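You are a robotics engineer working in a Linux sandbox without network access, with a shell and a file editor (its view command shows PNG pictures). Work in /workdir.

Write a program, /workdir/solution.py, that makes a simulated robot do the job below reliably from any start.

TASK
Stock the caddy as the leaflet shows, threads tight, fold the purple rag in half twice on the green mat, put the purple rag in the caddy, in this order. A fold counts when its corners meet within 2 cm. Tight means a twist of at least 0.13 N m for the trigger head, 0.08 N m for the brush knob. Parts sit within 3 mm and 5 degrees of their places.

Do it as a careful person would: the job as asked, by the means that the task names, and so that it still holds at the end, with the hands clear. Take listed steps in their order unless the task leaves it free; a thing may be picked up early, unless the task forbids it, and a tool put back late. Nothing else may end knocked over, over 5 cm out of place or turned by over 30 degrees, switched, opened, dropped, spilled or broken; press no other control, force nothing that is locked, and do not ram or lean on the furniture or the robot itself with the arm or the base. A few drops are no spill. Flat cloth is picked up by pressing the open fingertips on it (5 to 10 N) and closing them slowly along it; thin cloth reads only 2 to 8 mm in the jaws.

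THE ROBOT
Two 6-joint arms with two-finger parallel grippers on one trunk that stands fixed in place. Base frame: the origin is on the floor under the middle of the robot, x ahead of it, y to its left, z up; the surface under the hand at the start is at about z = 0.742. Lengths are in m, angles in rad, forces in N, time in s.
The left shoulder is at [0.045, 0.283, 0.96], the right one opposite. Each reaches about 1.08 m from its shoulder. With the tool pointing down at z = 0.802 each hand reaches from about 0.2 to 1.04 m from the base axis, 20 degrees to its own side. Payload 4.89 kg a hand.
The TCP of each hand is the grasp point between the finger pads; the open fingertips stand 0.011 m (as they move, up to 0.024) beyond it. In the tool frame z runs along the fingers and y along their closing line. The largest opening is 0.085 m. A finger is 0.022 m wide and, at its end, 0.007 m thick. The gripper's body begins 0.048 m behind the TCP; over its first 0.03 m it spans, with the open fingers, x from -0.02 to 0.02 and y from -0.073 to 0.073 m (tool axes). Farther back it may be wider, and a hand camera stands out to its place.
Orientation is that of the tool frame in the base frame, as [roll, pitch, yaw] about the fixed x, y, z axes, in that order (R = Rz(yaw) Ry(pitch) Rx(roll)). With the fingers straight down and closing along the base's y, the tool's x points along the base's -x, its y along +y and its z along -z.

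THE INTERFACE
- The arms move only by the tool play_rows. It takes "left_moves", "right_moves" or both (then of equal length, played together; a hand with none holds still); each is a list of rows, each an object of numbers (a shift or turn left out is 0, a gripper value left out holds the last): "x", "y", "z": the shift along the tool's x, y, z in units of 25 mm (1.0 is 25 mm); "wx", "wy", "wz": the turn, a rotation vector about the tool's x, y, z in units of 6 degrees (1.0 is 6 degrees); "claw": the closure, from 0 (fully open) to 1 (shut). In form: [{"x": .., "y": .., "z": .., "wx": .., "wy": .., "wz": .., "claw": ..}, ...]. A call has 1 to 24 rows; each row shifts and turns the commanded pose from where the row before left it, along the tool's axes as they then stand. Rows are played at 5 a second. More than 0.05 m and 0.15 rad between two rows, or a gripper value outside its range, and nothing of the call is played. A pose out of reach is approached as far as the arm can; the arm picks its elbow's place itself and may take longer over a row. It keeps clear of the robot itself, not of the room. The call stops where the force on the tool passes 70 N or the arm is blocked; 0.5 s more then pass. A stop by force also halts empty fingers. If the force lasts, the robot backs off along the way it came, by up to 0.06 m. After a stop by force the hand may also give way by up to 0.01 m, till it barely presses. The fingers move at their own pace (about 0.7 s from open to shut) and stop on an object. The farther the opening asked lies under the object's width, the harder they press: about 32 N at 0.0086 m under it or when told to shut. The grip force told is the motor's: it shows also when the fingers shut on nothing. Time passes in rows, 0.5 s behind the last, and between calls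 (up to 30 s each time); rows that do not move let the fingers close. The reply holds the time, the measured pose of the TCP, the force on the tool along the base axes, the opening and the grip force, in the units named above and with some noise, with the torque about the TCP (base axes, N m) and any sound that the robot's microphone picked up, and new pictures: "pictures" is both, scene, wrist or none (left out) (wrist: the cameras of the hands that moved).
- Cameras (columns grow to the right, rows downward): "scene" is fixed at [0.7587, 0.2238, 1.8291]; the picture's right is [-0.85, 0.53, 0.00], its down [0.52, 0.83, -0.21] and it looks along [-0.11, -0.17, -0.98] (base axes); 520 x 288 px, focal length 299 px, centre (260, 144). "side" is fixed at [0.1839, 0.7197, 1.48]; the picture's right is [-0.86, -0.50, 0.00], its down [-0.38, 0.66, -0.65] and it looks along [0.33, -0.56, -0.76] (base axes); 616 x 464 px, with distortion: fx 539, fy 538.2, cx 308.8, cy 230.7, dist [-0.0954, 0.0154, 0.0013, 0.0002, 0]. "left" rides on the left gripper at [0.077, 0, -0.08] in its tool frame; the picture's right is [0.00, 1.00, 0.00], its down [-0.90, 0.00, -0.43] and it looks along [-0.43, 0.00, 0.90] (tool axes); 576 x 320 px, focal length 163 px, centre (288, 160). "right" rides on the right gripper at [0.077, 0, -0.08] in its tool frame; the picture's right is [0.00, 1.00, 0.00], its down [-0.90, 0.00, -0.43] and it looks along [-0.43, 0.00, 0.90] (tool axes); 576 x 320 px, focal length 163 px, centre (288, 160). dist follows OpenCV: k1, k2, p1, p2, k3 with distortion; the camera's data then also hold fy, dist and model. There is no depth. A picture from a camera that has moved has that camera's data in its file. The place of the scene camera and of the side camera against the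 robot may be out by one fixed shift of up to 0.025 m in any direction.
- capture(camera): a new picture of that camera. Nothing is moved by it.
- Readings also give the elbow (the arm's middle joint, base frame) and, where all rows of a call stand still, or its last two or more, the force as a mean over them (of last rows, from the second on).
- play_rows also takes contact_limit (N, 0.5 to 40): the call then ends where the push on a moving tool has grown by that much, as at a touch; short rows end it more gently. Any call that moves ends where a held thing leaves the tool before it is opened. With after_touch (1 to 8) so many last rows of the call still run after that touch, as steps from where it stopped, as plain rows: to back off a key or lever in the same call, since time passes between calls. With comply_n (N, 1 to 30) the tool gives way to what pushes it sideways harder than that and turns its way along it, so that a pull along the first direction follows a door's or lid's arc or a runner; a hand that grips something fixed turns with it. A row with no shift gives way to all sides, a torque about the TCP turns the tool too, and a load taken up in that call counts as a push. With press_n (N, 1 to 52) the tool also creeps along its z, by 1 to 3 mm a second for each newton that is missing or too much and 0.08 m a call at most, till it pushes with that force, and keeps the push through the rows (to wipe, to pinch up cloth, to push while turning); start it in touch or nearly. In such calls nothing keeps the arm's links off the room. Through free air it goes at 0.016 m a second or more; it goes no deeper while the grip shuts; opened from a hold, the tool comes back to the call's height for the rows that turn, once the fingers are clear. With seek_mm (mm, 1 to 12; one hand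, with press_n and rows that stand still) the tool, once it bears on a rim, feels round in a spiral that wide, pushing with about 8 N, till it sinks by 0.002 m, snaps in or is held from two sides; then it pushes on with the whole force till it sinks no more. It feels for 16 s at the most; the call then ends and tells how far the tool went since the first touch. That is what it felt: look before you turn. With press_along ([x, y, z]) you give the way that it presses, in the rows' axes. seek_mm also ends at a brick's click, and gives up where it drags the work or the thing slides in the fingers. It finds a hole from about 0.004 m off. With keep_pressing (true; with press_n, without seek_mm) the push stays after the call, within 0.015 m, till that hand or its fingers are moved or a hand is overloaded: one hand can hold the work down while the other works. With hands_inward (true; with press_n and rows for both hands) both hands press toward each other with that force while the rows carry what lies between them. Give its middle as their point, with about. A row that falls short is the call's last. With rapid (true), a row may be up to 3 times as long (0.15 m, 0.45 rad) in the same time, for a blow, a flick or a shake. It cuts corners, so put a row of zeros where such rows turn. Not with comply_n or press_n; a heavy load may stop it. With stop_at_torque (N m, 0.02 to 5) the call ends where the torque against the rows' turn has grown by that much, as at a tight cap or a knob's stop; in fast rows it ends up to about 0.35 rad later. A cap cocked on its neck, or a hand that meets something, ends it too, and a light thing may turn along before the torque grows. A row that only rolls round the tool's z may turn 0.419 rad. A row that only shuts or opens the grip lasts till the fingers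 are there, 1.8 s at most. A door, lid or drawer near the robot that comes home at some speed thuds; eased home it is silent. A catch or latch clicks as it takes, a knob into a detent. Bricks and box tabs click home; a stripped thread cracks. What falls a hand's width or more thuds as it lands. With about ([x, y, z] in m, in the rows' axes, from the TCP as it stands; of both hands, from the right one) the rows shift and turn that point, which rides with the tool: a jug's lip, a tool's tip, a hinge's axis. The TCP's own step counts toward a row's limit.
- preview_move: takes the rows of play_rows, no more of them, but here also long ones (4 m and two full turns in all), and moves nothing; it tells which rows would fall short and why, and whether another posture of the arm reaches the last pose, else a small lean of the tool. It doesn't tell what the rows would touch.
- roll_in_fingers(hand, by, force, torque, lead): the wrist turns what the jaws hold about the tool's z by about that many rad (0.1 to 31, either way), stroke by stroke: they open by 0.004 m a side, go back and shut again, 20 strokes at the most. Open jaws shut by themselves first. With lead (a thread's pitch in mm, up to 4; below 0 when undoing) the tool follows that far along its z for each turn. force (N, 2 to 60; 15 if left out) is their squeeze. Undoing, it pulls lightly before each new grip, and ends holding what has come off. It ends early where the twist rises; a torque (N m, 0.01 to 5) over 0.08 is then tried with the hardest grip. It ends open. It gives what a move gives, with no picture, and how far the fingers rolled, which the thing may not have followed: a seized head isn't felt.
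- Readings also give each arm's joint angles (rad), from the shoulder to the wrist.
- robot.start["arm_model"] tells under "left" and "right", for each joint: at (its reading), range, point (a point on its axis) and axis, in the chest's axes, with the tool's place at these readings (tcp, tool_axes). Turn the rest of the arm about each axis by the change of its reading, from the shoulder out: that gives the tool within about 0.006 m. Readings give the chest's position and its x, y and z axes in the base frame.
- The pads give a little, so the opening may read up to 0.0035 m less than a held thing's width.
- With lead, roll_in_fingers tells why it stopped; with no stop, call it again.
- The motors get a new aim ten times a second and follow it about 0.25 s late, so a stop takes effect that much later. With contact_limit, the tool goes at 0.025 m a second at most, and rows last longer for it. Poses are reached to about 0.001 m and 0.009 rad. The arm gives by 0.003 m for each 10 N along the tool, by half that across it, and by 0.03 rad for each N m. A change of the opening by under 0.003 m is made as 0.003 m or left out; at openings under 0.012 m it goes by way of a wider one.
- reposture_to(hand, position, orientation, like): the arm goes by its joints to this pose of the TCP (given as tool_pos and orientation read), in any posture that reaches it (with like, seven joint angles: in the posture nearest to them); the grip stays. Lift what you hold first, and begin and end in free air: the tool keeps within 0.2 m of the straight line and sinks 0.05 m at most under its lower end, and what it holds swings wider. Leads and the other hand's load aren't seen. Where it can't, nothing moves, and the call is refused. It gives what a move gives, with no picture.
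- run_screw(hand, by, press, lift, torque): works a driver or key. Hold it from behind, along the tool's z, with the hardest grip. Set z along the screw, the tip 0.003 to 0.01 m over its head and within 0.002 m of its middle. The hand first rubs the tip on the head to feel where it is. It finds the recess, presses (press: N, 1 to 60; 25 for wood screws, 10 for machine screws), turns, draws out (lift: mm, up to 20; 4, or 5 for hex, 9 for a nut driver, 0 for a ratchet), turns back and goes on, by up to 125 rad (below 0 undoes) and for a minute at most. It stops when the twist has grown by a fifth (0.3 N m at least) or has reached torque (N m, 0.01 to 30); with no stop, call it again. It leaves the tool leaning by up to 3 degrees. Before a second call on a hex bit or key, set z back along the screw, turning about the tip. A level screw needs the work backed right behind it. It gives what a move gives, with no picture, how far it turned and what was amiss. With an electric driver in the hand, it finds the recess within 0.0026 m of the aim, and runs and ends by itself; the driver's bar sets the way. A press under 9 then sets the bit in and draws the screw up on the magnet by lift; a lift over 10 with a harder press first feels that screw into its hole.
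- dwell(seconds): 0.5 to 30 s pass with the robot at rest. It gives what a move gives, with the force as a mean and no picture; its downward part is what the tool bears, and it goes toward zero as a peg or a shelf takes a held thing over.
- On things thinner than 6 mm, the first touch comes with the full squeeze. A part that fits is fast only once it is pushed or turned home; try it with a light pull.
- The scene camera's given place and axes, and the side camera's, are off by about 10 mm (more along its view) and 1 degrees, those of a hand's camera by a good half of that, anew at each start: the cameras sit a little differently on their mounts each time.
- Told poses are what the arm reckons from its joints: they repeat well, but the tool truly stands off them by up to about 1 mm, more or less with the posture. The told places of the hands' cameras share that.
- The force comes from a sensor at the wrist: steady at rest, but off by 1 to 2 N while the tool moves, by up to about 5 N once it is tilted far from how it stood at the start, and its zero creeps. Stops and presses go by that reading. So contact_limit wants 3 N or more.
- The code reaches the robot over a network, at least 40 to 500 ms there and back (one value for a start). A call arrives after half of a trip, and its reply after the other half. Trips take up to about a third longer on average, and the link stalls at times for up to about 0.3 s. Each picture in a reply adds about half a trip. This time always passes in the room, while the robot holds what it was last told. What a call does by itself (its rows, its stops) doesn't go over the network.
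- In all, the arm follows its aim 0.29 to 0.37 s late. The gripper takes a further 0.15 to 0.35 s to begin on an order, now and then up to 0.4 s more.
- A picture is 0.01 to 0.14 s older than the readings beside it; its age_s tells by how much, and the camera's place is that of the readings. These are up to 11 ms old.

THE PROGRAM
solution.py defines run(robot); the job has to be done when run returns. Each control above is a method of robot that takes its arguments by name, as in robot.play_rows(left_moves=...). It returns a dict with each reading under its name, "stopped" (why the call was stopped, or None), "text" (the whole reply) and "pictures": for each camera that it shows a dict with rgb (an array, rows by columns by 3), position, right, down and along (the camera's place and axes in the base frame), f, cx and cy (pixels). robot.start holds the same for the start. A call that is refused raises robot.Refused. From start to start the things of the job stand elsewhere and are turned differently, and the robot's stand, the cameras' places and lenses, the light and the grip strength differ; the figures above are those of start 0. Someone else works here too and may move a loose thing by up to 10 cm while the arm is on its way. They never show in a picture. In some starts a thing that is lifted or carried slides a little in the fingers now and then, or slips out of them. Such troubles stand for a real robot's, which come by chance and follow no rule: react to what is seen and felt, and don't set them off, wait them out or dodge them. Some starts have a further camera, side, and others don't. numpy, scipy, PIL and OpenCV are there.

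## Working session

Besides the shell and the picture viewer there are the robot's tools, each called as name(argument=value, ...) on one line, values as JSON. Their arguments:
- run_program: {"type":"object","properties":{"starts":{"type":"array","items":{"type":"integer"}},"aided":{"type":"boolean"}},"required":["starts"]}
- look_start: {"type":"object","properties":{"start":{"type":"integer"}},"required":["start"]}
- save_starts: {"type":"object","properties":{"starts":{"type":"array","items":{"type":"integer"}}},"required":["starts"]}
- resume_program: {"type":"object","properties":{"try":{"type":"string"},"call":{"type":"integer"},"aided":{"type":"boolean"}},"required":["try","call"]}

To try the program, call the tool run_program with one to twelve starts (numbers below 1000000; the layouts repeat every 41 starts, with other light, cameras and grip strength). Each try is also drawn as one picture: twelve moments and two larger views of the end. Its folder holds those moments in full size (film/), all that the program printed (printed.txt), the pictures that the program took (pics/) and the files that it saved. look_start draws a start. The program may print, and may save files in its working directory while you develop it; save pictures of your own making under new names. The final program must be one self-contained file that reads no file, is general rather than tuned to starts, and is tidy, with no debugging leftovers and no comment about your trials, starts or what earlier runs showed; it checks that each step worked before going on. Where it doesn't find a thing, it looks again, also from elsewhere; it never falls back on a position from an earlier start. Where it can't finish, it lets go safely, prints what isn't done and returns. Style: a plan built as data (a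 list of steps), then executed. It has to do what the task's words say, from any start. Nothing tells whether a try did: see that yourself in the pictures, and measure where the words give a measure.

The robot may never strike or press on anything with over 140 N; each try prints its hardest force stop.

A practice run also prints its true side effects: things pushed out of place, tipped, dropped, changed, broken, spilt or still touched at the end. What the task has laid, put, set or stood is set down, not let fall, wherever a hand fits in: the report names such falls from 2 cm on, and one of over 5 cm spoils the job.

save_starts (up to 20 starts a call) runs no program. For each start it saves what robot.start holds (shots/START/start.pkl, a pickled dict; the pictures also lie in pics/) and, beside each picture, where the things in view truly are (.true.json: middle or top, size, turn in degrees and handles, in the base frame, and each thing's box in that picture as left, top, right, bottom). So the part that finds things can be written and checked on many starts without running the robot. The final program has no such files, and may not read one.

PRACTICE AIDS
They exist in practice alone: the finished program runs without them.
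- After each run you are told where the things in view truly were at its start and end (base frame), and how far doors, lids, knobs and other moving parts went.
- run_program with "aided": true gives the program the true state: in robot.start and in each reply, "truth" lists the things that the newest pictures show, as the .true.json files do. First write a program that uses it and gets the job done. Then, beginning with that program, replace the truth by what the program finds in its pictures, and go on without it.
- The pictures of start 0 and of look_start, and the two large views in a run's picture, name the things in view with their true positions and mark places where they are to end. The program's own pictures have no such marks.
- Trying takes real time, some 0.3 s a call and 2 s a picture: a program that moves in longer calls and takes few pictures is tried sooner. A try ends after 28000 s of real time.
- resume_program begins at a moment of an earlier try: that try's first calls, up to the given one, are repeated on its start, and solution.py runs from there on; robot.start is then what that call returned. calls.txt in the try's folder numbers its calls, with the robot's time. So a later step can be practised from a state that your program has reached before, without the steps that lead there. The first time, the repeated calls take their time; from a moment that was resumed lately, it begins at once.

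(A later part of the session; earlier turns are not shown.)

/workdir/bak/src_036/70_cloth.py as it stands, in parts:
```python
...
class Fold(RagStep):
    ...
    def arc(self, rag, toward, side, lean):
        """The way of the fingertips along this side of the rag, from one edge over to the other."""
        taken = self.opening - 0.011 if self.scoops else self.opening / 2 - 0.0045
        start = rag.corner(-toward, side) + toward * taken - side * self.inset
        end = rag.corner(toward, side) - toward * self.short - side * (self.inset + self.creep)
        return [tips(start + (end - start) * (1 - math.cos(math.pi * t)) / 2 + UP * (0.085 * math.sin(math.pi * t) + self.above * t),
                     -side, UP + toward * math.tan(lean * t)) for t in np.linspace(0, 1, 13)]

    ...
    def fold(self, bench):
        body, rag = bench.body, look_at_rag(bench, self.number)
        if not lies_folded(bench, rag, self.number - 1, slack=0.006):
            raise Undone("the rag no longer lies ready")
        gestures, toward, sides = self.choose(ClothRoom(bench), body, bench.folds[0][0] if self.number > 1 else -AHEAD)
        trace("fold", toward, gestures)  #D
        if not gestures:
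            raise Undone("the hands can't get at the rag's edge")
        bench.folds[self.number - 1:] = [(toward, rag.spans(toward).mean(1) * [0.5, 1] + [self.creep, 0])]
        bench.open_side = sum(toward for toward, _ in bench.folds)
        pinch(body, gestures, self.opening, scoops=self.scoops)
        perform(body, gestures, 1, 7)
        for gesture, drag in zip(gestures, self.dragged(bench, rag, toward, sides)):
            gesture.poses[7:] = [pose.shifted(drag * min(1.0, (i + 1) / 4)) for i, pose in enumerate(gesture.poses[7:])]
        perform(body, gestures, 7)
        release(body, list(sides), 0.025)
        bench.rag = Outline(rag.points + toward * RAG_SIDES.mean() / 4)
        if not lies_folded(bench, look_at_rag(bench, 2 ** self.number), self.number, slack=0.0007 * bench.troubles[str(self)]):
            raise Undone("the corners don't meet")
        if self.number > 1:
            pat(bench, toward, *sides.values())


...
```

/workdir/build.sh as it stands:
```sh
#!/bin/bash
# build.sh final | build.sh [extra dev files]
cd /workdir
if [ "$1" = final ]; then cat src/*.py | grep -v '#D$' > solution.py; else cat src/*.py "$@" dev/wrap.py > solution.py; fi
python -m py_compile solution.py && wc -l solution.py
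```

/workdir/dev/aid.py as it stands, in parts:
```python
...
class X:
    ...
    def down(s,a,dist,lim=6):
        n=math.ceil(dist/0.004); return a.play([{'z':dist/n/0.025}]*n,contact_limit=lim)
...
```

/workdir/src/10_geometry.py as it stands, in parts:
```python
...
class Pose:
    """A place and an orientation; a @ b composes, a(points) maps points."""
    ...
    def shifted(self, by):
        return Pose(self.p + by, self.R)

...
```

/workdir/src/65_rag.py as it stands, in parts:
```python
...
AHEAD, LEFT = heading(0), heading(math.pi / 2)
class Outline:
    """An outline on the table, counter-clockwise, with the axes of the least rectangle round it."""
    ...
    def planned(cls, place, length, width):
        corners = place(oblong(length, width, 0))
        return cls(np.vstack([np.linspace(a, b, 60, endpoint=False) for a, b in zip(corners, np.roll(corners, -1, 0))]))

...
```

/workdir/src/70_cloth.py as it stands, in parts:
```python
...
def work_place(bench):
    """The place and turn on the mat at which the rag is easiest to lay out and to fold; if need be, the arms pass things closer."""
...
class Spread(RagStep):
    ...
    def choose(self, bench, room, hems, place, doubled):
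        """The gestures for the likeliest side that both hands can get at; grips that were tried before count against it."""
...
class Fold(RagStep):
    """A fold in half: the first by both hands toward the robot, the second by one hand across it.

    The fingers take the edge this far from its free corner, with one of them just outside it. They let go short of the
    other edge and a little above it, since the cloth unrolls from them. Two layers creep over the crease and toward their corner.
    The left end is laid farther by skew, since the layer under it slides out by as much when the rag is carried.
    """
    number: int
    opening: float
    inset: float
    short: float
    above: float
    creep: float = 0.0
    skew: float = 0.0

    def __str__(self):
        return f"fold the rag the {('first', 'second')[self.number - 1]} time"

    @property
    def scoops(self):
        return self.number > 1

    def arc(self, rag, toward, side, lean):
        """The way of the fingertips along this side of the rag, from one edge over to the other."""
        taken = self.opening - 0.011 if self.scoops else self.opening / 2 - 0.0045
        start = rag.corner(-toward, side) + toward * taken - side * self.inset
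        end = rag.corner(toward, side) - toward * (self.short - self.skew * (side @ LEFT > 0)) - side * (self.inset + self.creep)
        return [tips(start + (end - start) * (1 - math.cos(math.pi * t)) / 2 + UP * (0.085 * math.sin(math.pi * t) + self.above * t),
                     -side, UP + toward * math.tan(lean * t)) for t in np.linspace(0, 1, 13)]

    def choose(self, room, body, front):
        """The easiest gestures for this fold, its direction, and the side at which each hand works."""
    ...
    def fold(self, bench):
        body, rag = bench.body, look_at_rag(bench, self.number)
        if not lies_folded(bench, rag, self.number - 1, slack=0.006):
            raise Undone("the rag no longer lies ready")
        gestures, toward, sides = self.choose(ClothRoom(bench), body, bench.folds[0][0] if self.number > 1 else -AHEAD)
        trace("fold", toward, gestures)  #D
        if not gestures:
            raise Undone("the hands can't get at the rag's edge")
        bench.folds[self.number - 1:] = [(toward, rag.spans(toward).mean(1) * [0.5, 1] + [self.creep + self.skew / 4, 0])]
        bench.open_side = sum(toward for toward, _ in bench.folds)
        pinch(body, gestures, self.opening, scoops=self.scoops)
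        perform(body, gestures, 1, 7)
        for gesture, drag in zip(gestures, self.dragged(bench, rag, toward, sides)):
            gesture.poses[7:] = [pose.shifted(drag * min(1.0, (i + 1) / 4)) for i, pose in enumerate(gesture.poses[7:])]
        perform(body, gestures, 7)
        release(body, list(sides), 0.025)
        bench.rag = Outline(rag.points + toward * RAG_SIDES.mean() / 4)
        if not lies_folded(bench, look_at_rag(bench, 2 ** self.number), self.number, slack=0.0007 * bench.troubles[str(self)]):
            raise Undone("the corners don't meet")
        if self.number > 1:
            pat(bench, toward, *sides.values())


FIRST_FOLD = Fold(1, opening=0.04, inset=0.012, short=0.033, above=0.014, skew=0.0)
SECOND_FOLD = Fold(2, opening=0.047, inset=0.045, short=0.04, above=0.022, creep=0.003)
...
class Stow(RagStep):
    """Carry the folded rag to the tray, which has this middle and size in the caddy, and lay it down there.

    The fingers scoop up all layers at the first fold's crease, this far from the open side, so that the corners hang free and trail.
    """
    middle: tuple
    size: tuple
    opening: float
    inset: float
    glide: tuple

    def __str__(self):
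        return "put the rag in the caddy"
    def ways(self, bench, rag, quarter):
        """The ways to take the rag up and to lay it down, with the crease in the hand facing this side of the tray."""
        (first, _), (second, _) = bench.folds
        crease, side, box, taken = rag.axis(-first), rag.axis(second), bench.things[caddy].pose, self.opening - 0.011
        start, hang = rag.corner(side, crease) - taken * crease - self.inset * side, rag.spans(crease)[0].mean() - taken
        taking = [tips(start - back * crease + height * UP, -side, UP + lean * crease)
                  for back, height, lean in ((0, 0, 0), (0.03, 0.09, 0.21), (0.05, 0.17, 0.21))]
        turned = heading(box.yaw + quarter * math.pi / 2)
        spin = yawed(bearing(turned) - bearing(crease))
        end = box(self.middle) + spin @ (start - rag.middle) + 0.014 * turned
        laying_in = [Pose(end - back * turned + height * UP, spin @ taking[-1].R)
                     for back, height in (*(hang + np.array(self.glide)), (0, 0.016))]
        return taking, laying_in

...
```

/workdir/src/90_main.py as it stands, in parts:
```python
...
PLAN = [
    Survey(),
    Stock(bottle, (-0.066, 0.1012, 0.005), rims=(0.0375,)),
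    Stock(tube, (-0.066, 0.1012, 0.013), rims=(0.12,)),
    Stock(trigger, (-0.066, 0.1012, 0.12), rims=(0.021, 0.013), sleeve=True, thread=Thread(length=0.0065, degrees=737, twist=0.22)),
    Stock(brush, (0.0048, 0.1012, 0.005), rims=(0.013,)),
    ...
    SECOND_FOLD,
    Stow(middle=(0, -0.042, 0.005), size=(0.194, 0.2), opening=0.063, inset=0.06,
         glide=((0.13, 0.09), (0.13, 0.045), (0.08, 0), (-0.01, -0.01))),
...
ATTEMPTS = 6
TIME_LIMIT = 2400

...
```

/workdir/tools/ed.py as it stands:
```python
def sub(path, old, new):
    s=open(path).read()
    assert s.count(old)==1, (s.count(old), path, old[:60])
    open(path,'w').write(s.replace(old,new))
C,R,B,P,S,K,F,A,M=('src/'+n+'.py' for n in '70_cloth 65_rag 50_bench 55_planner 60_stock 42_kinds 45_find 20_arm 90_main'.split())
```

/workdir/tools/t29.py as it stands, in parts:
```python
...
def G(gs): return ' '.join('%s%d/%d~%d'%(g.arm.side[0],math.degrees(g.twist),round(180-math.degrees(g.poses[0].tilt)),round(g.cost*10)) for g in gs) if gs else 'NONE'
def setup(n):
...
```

View /workdir/view/a.png

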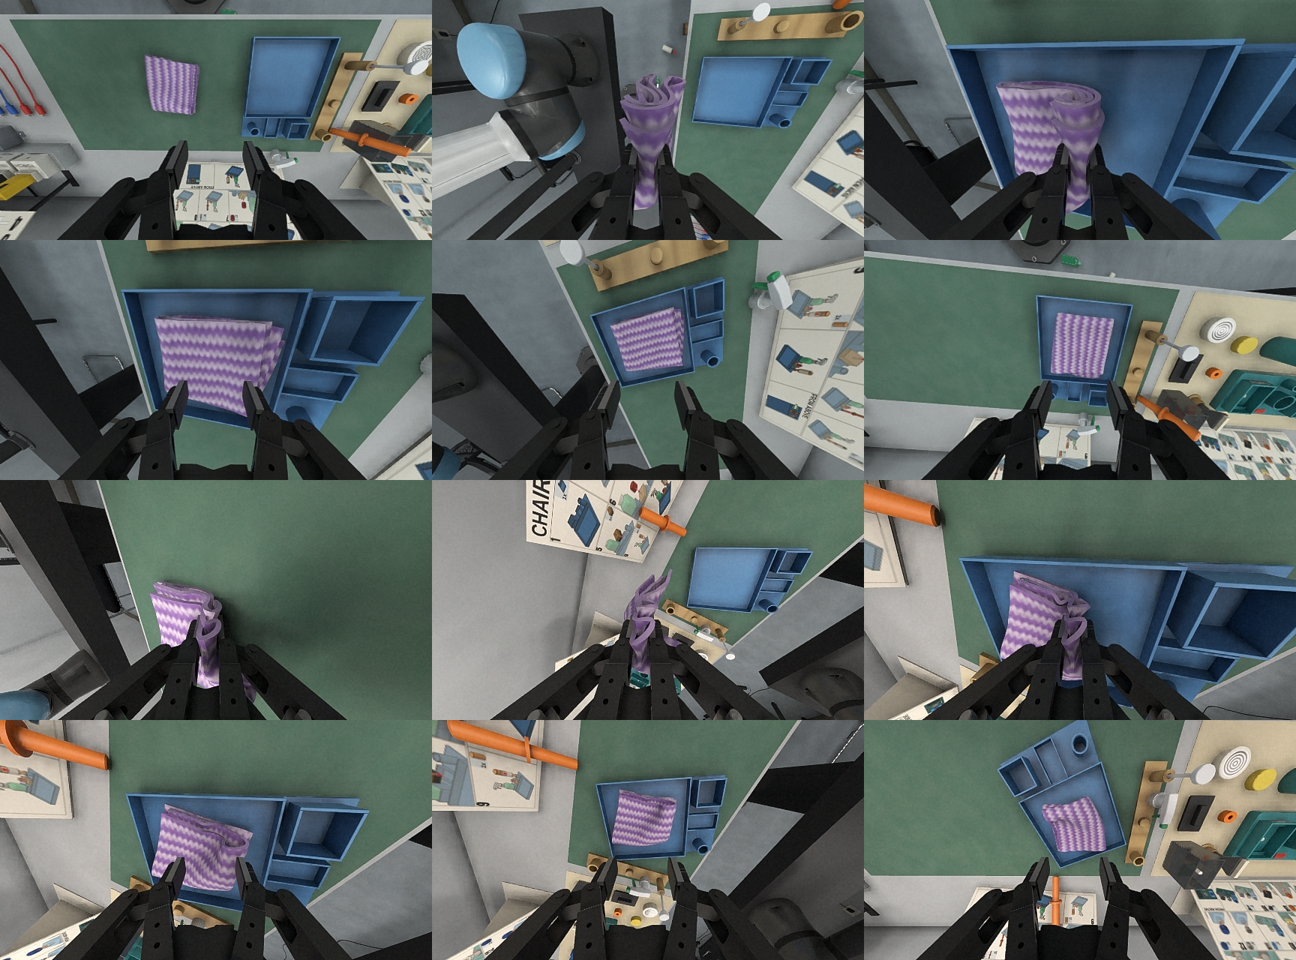

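```bash
cd /workdir && export OMP_NUM_THREADS=1 OPENBLAS_NUM_THREADS=1 && python3 - <<'E'
exec(open('tools/ed.py').read())
sub(C,'''    The left end is laid farther by skew, since the layer under it slides out by as much when the rag is carried.
''','')
sub(C,'''    creep: float = 0.0
    skew: float = 0.0
''','''    creep: float = 0.0
''')
sub(C,'''toward * (self.short - self.skew * (side @ LEFT > 0))''','''toward * self.short''')
sub(C,'''[self.creep + self.skew / 4, 0]''','''[self.creep, 0]''')
sub(C,''', above=0.014, skew=0.0)''',''', above=0.014)''')
sub(C,'''in ((0, 0, 0), (0.03, 0.09, 0.21), (0.05, 0.17, 0.21))]''','''in ((-0.035, 0, 0), (0.03, 0.09, 0.21), (0.05, 0.17, 0.21))]''')
sub(C,'''    The fingers scoop up all layers at the first fold's crease, this far from the open side, so that the corners hang free and trail.
''','''    The fingers scoop up a wide bite of all layers at the first fold's crease, this far from the open side, so that none slides out.
    The corners hang free, and trail as the hand glides in; the glide is given as (back, up) from where they would just touch down.
''')
sub(M,'''opening=0.063, inset=0.06,''','''opening=0.084, inset=0.04,''')
E
cat tools/t29.py; cat tools/t65.py | head -30
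```

```text
exec(open('tools/rv.py').read().split("if __name__")[0])
import json
b,V=rlog('025_start143',list(range(11))); views=[V[i] for i in range(10)]; c=np.array(V[9].truth['purple rag']['centre'])
bench0=Bench(b); bench0.mat=V[10].mat; bench0.things=V[10].things; O=rag_outline(bench0,sorted(views,key=lambda w:norm((w.pose.p-c)[:2]))[:2],LAYER); H=O.hems(.022,np.zeros(3)); CL=bench0.mat.local(b.clutter)
def G(gs): return ' '.join('%s%d/%d~%d'%(g.arm.side[0],math.degrees(g.twist),round(180-math.degrees(g.poses[0].tilt)),round(g.cost*10)) for g in gs) if gs else 'NONE'
def setup(n):
    T={}
    for f in glob.glob(f'shots/{n}/pics/*.true.json'):
        d=json.load(open(f)); d=d['things'] if isinstance(d,dict) else d
        for t in d: T[t['name']+('_top' if 'top' in t else '')]=t
    t0=time.time(); bench=Bench(b); M=np.array(T['green mat_top']['top']); bench.mat=Pose(M).at_height(TABLE); bench.clutter=bench.mat(CL)
    t=T['caddy']; R=yawed(math.radians(t['yaw'])); bench.things[rack]=Sighting(RACK,bench.mat.shifted([0,0.41,0]))
    for step in PLAN[1:9]: bench.seated[step.kind]=step.place
    bench.note(caddy,Sighting(CADDY,Pose(np.array(t['centre'])-R@CADDY.middle,R).at_height(TABLE)))
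    d=(np.array(T['purple rag']['centre'])-c)*[1,1,0]; rag=Outline(O.points+d); rag.hems=lambda:[(l,[(p+d,a) for p,a in e]) for l,e in H]
    bench.rag=rag; return bench,rag,M,t
def one(n):
    t0=time.time(); bench,rag,M,t=setup(n); room=ClothRoom(bench); P=work_place(bench); m=P.p; g=Spread().choose(bench,room,sorted(rag.hems(),key=lambda h:-h[0])[:5],P,False)
    out='%2d mat %.2f %5.2f cad %.2f %4d place %5.2f %5.2f %2d | sp %s'%(n,*M[:2],t['centre'][1]-M[1],t['yaw'],*(m-M)[:2],math.degrees(P.yaw),G(g))
    flat=Outline.planned(P,.296,.276); room.rag=flat; g,tw,_=FIRST_FOLD.choose(room,b,-AHEAD); out+=' | f1 '+G(g)
    half=Outline.planned(P@Pose([-.07,0,0]),.15,.276); room.rag=half; g,tw2,_=SECOND_FOLD.choose(room,b,tw); out+=' | f2 %s %d'%(G(g),round(tw2[1]))
    bench.folds=[(tw,0),(tw2,0)]; q=Outline.planned((P@Pose([-.07,0,0])).shifted(tw2*.067),.15,.142)
    bench.rag=q
    try: out+=' | st '+G(PLAN[-1].choose(bench,q))
    except Trouble: out+=' | st NONE'
    return out+' %.0fs'%(time.time()-t0)
from multiprocessing import Pool
for l in Pool(2).imap(one,[int(a) for a in sys.argv[1:]] or range(41),1): print(l,flush=True)
src=open('tools/t29.py').read().split('def one')[0]; exec(src)
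def one(n):
    bench,rag,M,t=setup(n); P=work_place(bench); tw=-P.R[:,0]; tw2=P.R[:,1]
    bench.folds=[(tw,0),(tw2,0)]; q=Outline.planned((P@Pose([-.07,0,0])).shifted(tw2*.067),.15,.142); bench.rag=q; out='%d yaw %d'%(n,t['yaw'])
    for name in ('W1','W3'):
        g,quarter=choose_q(variant(name,.06),bench,q); out+=' | %s %s q%s %s'%(name,G(g),quarter,g and g[1].poses[1].p[:2].round(2))
    return out
from multiprocessing import Pool
for l in Pool(2).imap(one,[int(a) for a in sys.argv[1:]],1): print(l,flush=True)
```

```bash
cd /workdir && export OMP_NUM_THREADS=1 OPENBLAS_NUM_THREADS=1 && cat > tools/t66.py <<'E'
src=open('tools/t29.py').read().split('def one')[0]; exec(src)
def one(n):
    bench,rag,M,t=setup(n); P=work_place(bench); tw=-P.R[:,0]; out='%d yaw %d'%(n,t['yaw'])
    tw2=P.R[:,1]
    bench.folds=[(tw,0),(tw2,0)]; q=Outline.planned((P@Pose([-.07,0,0])).shifted(tw2*.067),.14,.142); bench.rag=q
    try:
        g=PLAN[-1].choose(bench,q); out+=' | %s %s edge %.0f'%(G(g),g[1].poses[1].p[:2].round(2),1000*(g[0].poses[0]([0,0,.024])-q.middle)@tw)
    except Trouble: out+=' NONE'
    return out
from multiprocessing import Pool
for l in Pool(2).imap(one,[int(a) for a in sys.argv[1:]] or range(41),1): print(l,flush=True)
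E
./build.sh && time timeout 170 python3 tools/t66.py
```

```text
2559 solution.py
0 yaw -97 | r0/8~0 r0/12~0 [0.47 0.06] edge -35
1 yaw 111 | l0/8~0 l0/12~0 [0.68 0.4 ] edge -35
2 yaw -94 | l0/8~0 l0/12~0 [0.38 0.26] edge -35
3 yaw -4 | r0/8~0 r0/12~0 [ 0.52 -0.01] edge -35
4 yaw -8 | r0/8~0 r0/12~0 [ 0.55 -0.07] edge -35
5 yaw -90 | r0/8~0 r0/12~0 [ 0.62 -0.14] edge -34
6 yaw -90 | l0/8~0 l0/12~0 [0.46 0.27] edge -35
7 yaw -90 | l0/8~0 l0/12~0 [0.36 0.27] edge -35
8 yaw -90 | l0/8~0 l0/12~0 [0.36 0.22] edge -35
9 yaw -90 | l0/8~0 l0/12~0 [0.51 0.27] edge -34
10 yaw -90 | l0/8~0 l0/12~0 [0.36 0.37] edge -35
11 yaw 89 | l0/8~0 l0/12~0 [0.9  0.16] edge -35
12 yaw -75 | l0/8~0 l0/12~0 [0.36 0.2 ] edge -35
13 yaw -174 | r0/8~0 r0/12~0 [0.29 0.3 ] edge -35
14 yaw -102 | r0/8~0 r0/12~0 [0.4  0.05] edge -35
15 yaw -68 | r0/8~0 r0/12~0 [0.4  0.13] edge -35
16 yaw -90 | l0/8~0 l0/12~0 [0.51 0.22] edge -34
17 yaw -88 | l0/8~0 l0/12~0 [0.45 0.16] edge -35
18 yaw 114 | l0/8~0 l0/12~0 [0.74 0.32] edge -35
19 yaw 176 | l0/8~0 l0/12~0 [0.55 0.3 ] edge -34
20 yaw -87 | l0/8~0 l0/12~0 [0.46 0.24] edge -35
21 yaw -97 | l0/8~0 l0/12~0 [0.55 0.24] edge -35
22 yaw -114 | l0/8~0 l0/12~0 [0.54 0.17] edge -35
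23 yaw -105 | r0/8~0 r0/12~0 [0.56 0.  ] edge -35
24 yaw -90 | l0/8~0 l0/12~0 [0.41 0.27] edge -35
25 yaw -167 | l0/8~0 l0/12~0 [0.52 0.24] edge -35
26 yaw -90 | l0/8~0 l0/12~0 [0.41 0.17] edge -35
27 yaw 175 | l0/8~0 l0/12~0 [0.41 0.28] edge -35
28 yaw -90 | l0/8~0 l0/12~0 [0.46 0.37] edge -35
29 yaw -90 | l0/8~0 l0/12~0 [0.41 0.27] edge -35
30 yaw -174 | l0/8~0 l0/12~0 [0.43 0.37] edge -35
31 yaw -90 | l0/8~0 l0/12~0 [0.41 0.22] edge -35
32 yaw -69 | l0/8~0 l0/12~0 [0.51 0.22] edge -35
33 yaw -108 | r0/8~0 r0/12~0 [ 0.61 -0.04] edge -35
34 yaw 11 | l0/8~0 l0/12~0 [ 0.71 -0.03] edge -35
35 yaw 79 | l0/8~0 l0/12~0 [0.79 0.19] edge -35
36 yaw 107 | l0/8~0 l0/12~0 [0.91 0.23] edge -35
37 yaw 1 | r0/8~0 r0/12~0 [ 0.53 -0.08] edge -35
38 yaw -65 | r0/8~0 r0/12~0 [0.37 0.07] edge -35
39 yaw -90 | l0/8~0 l0/12~0 [0.36 0.27] edge -35
40 yaw -90 | l0/8~0 l0/12~0 [0.36 0.37] edge -35
real	2m36.677s
user	5m0.902s
sys	0m0.445s
```

```bash
cd /workdir && sed -i 's/^TIME_LIMIT = 2400/TIME_LIMIT = 2100/' src/90_main.py && ./build.sh final && cp -r src bak/src_039 && cp solution.py bak/final_039.py && grep -nE "trace|#D|dev_|truth|open\(" solution.py | head; python3 -c "
import importlib.util as u;s=u.spec_from_file_location('s','solution.py');m=u.module_from_spec(s);import sys;sys.modules['s']=m;s.loader.exec_module(m);print(m.PLAN[-1].__dict__)"; python3 - <<'E'
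import ast,builtins
src=open('/workdir/solution.py').read(); t=ast.parse(src)
defs={n.id for n in ast.walk(t) if isinstance(n,ast.Name) and isinstance(n.ctx,ast.Store)}|{n.name for n in ast.walk(t) if isinstance(n,(ast.FunctionDef,ast.ClassDef))}|{a.arg for a in ast.walk(t) if isinstance(a,ast.arg)}|{(a.asname or a.name).split('.')[0] for n in ast.walk(t) if isinstance(n,(ast.Import,ast.ImportFrom)) for a in n.names}|{n.name for n in ast.walk(t) if isinstance(n,ast.ExceptHandler)}
print('undefined',{n.id for n in ast.walk(t) if isinstance(n,ast.Name) and isinstance(n.ctx,ast.Load)}-defs-set(dir(builtins)))
E
```

```text
2452 solution.py
{'middle': (0, -0.042, 0.005), 'size': (0.194, 0.2), 'opening': 0.084, 'inset': 0.04, 'glide': ((0.13, 0.09), (0.13, 0.045), (0.08, 0), (-0.01, -0.01))}
undefined set()
```

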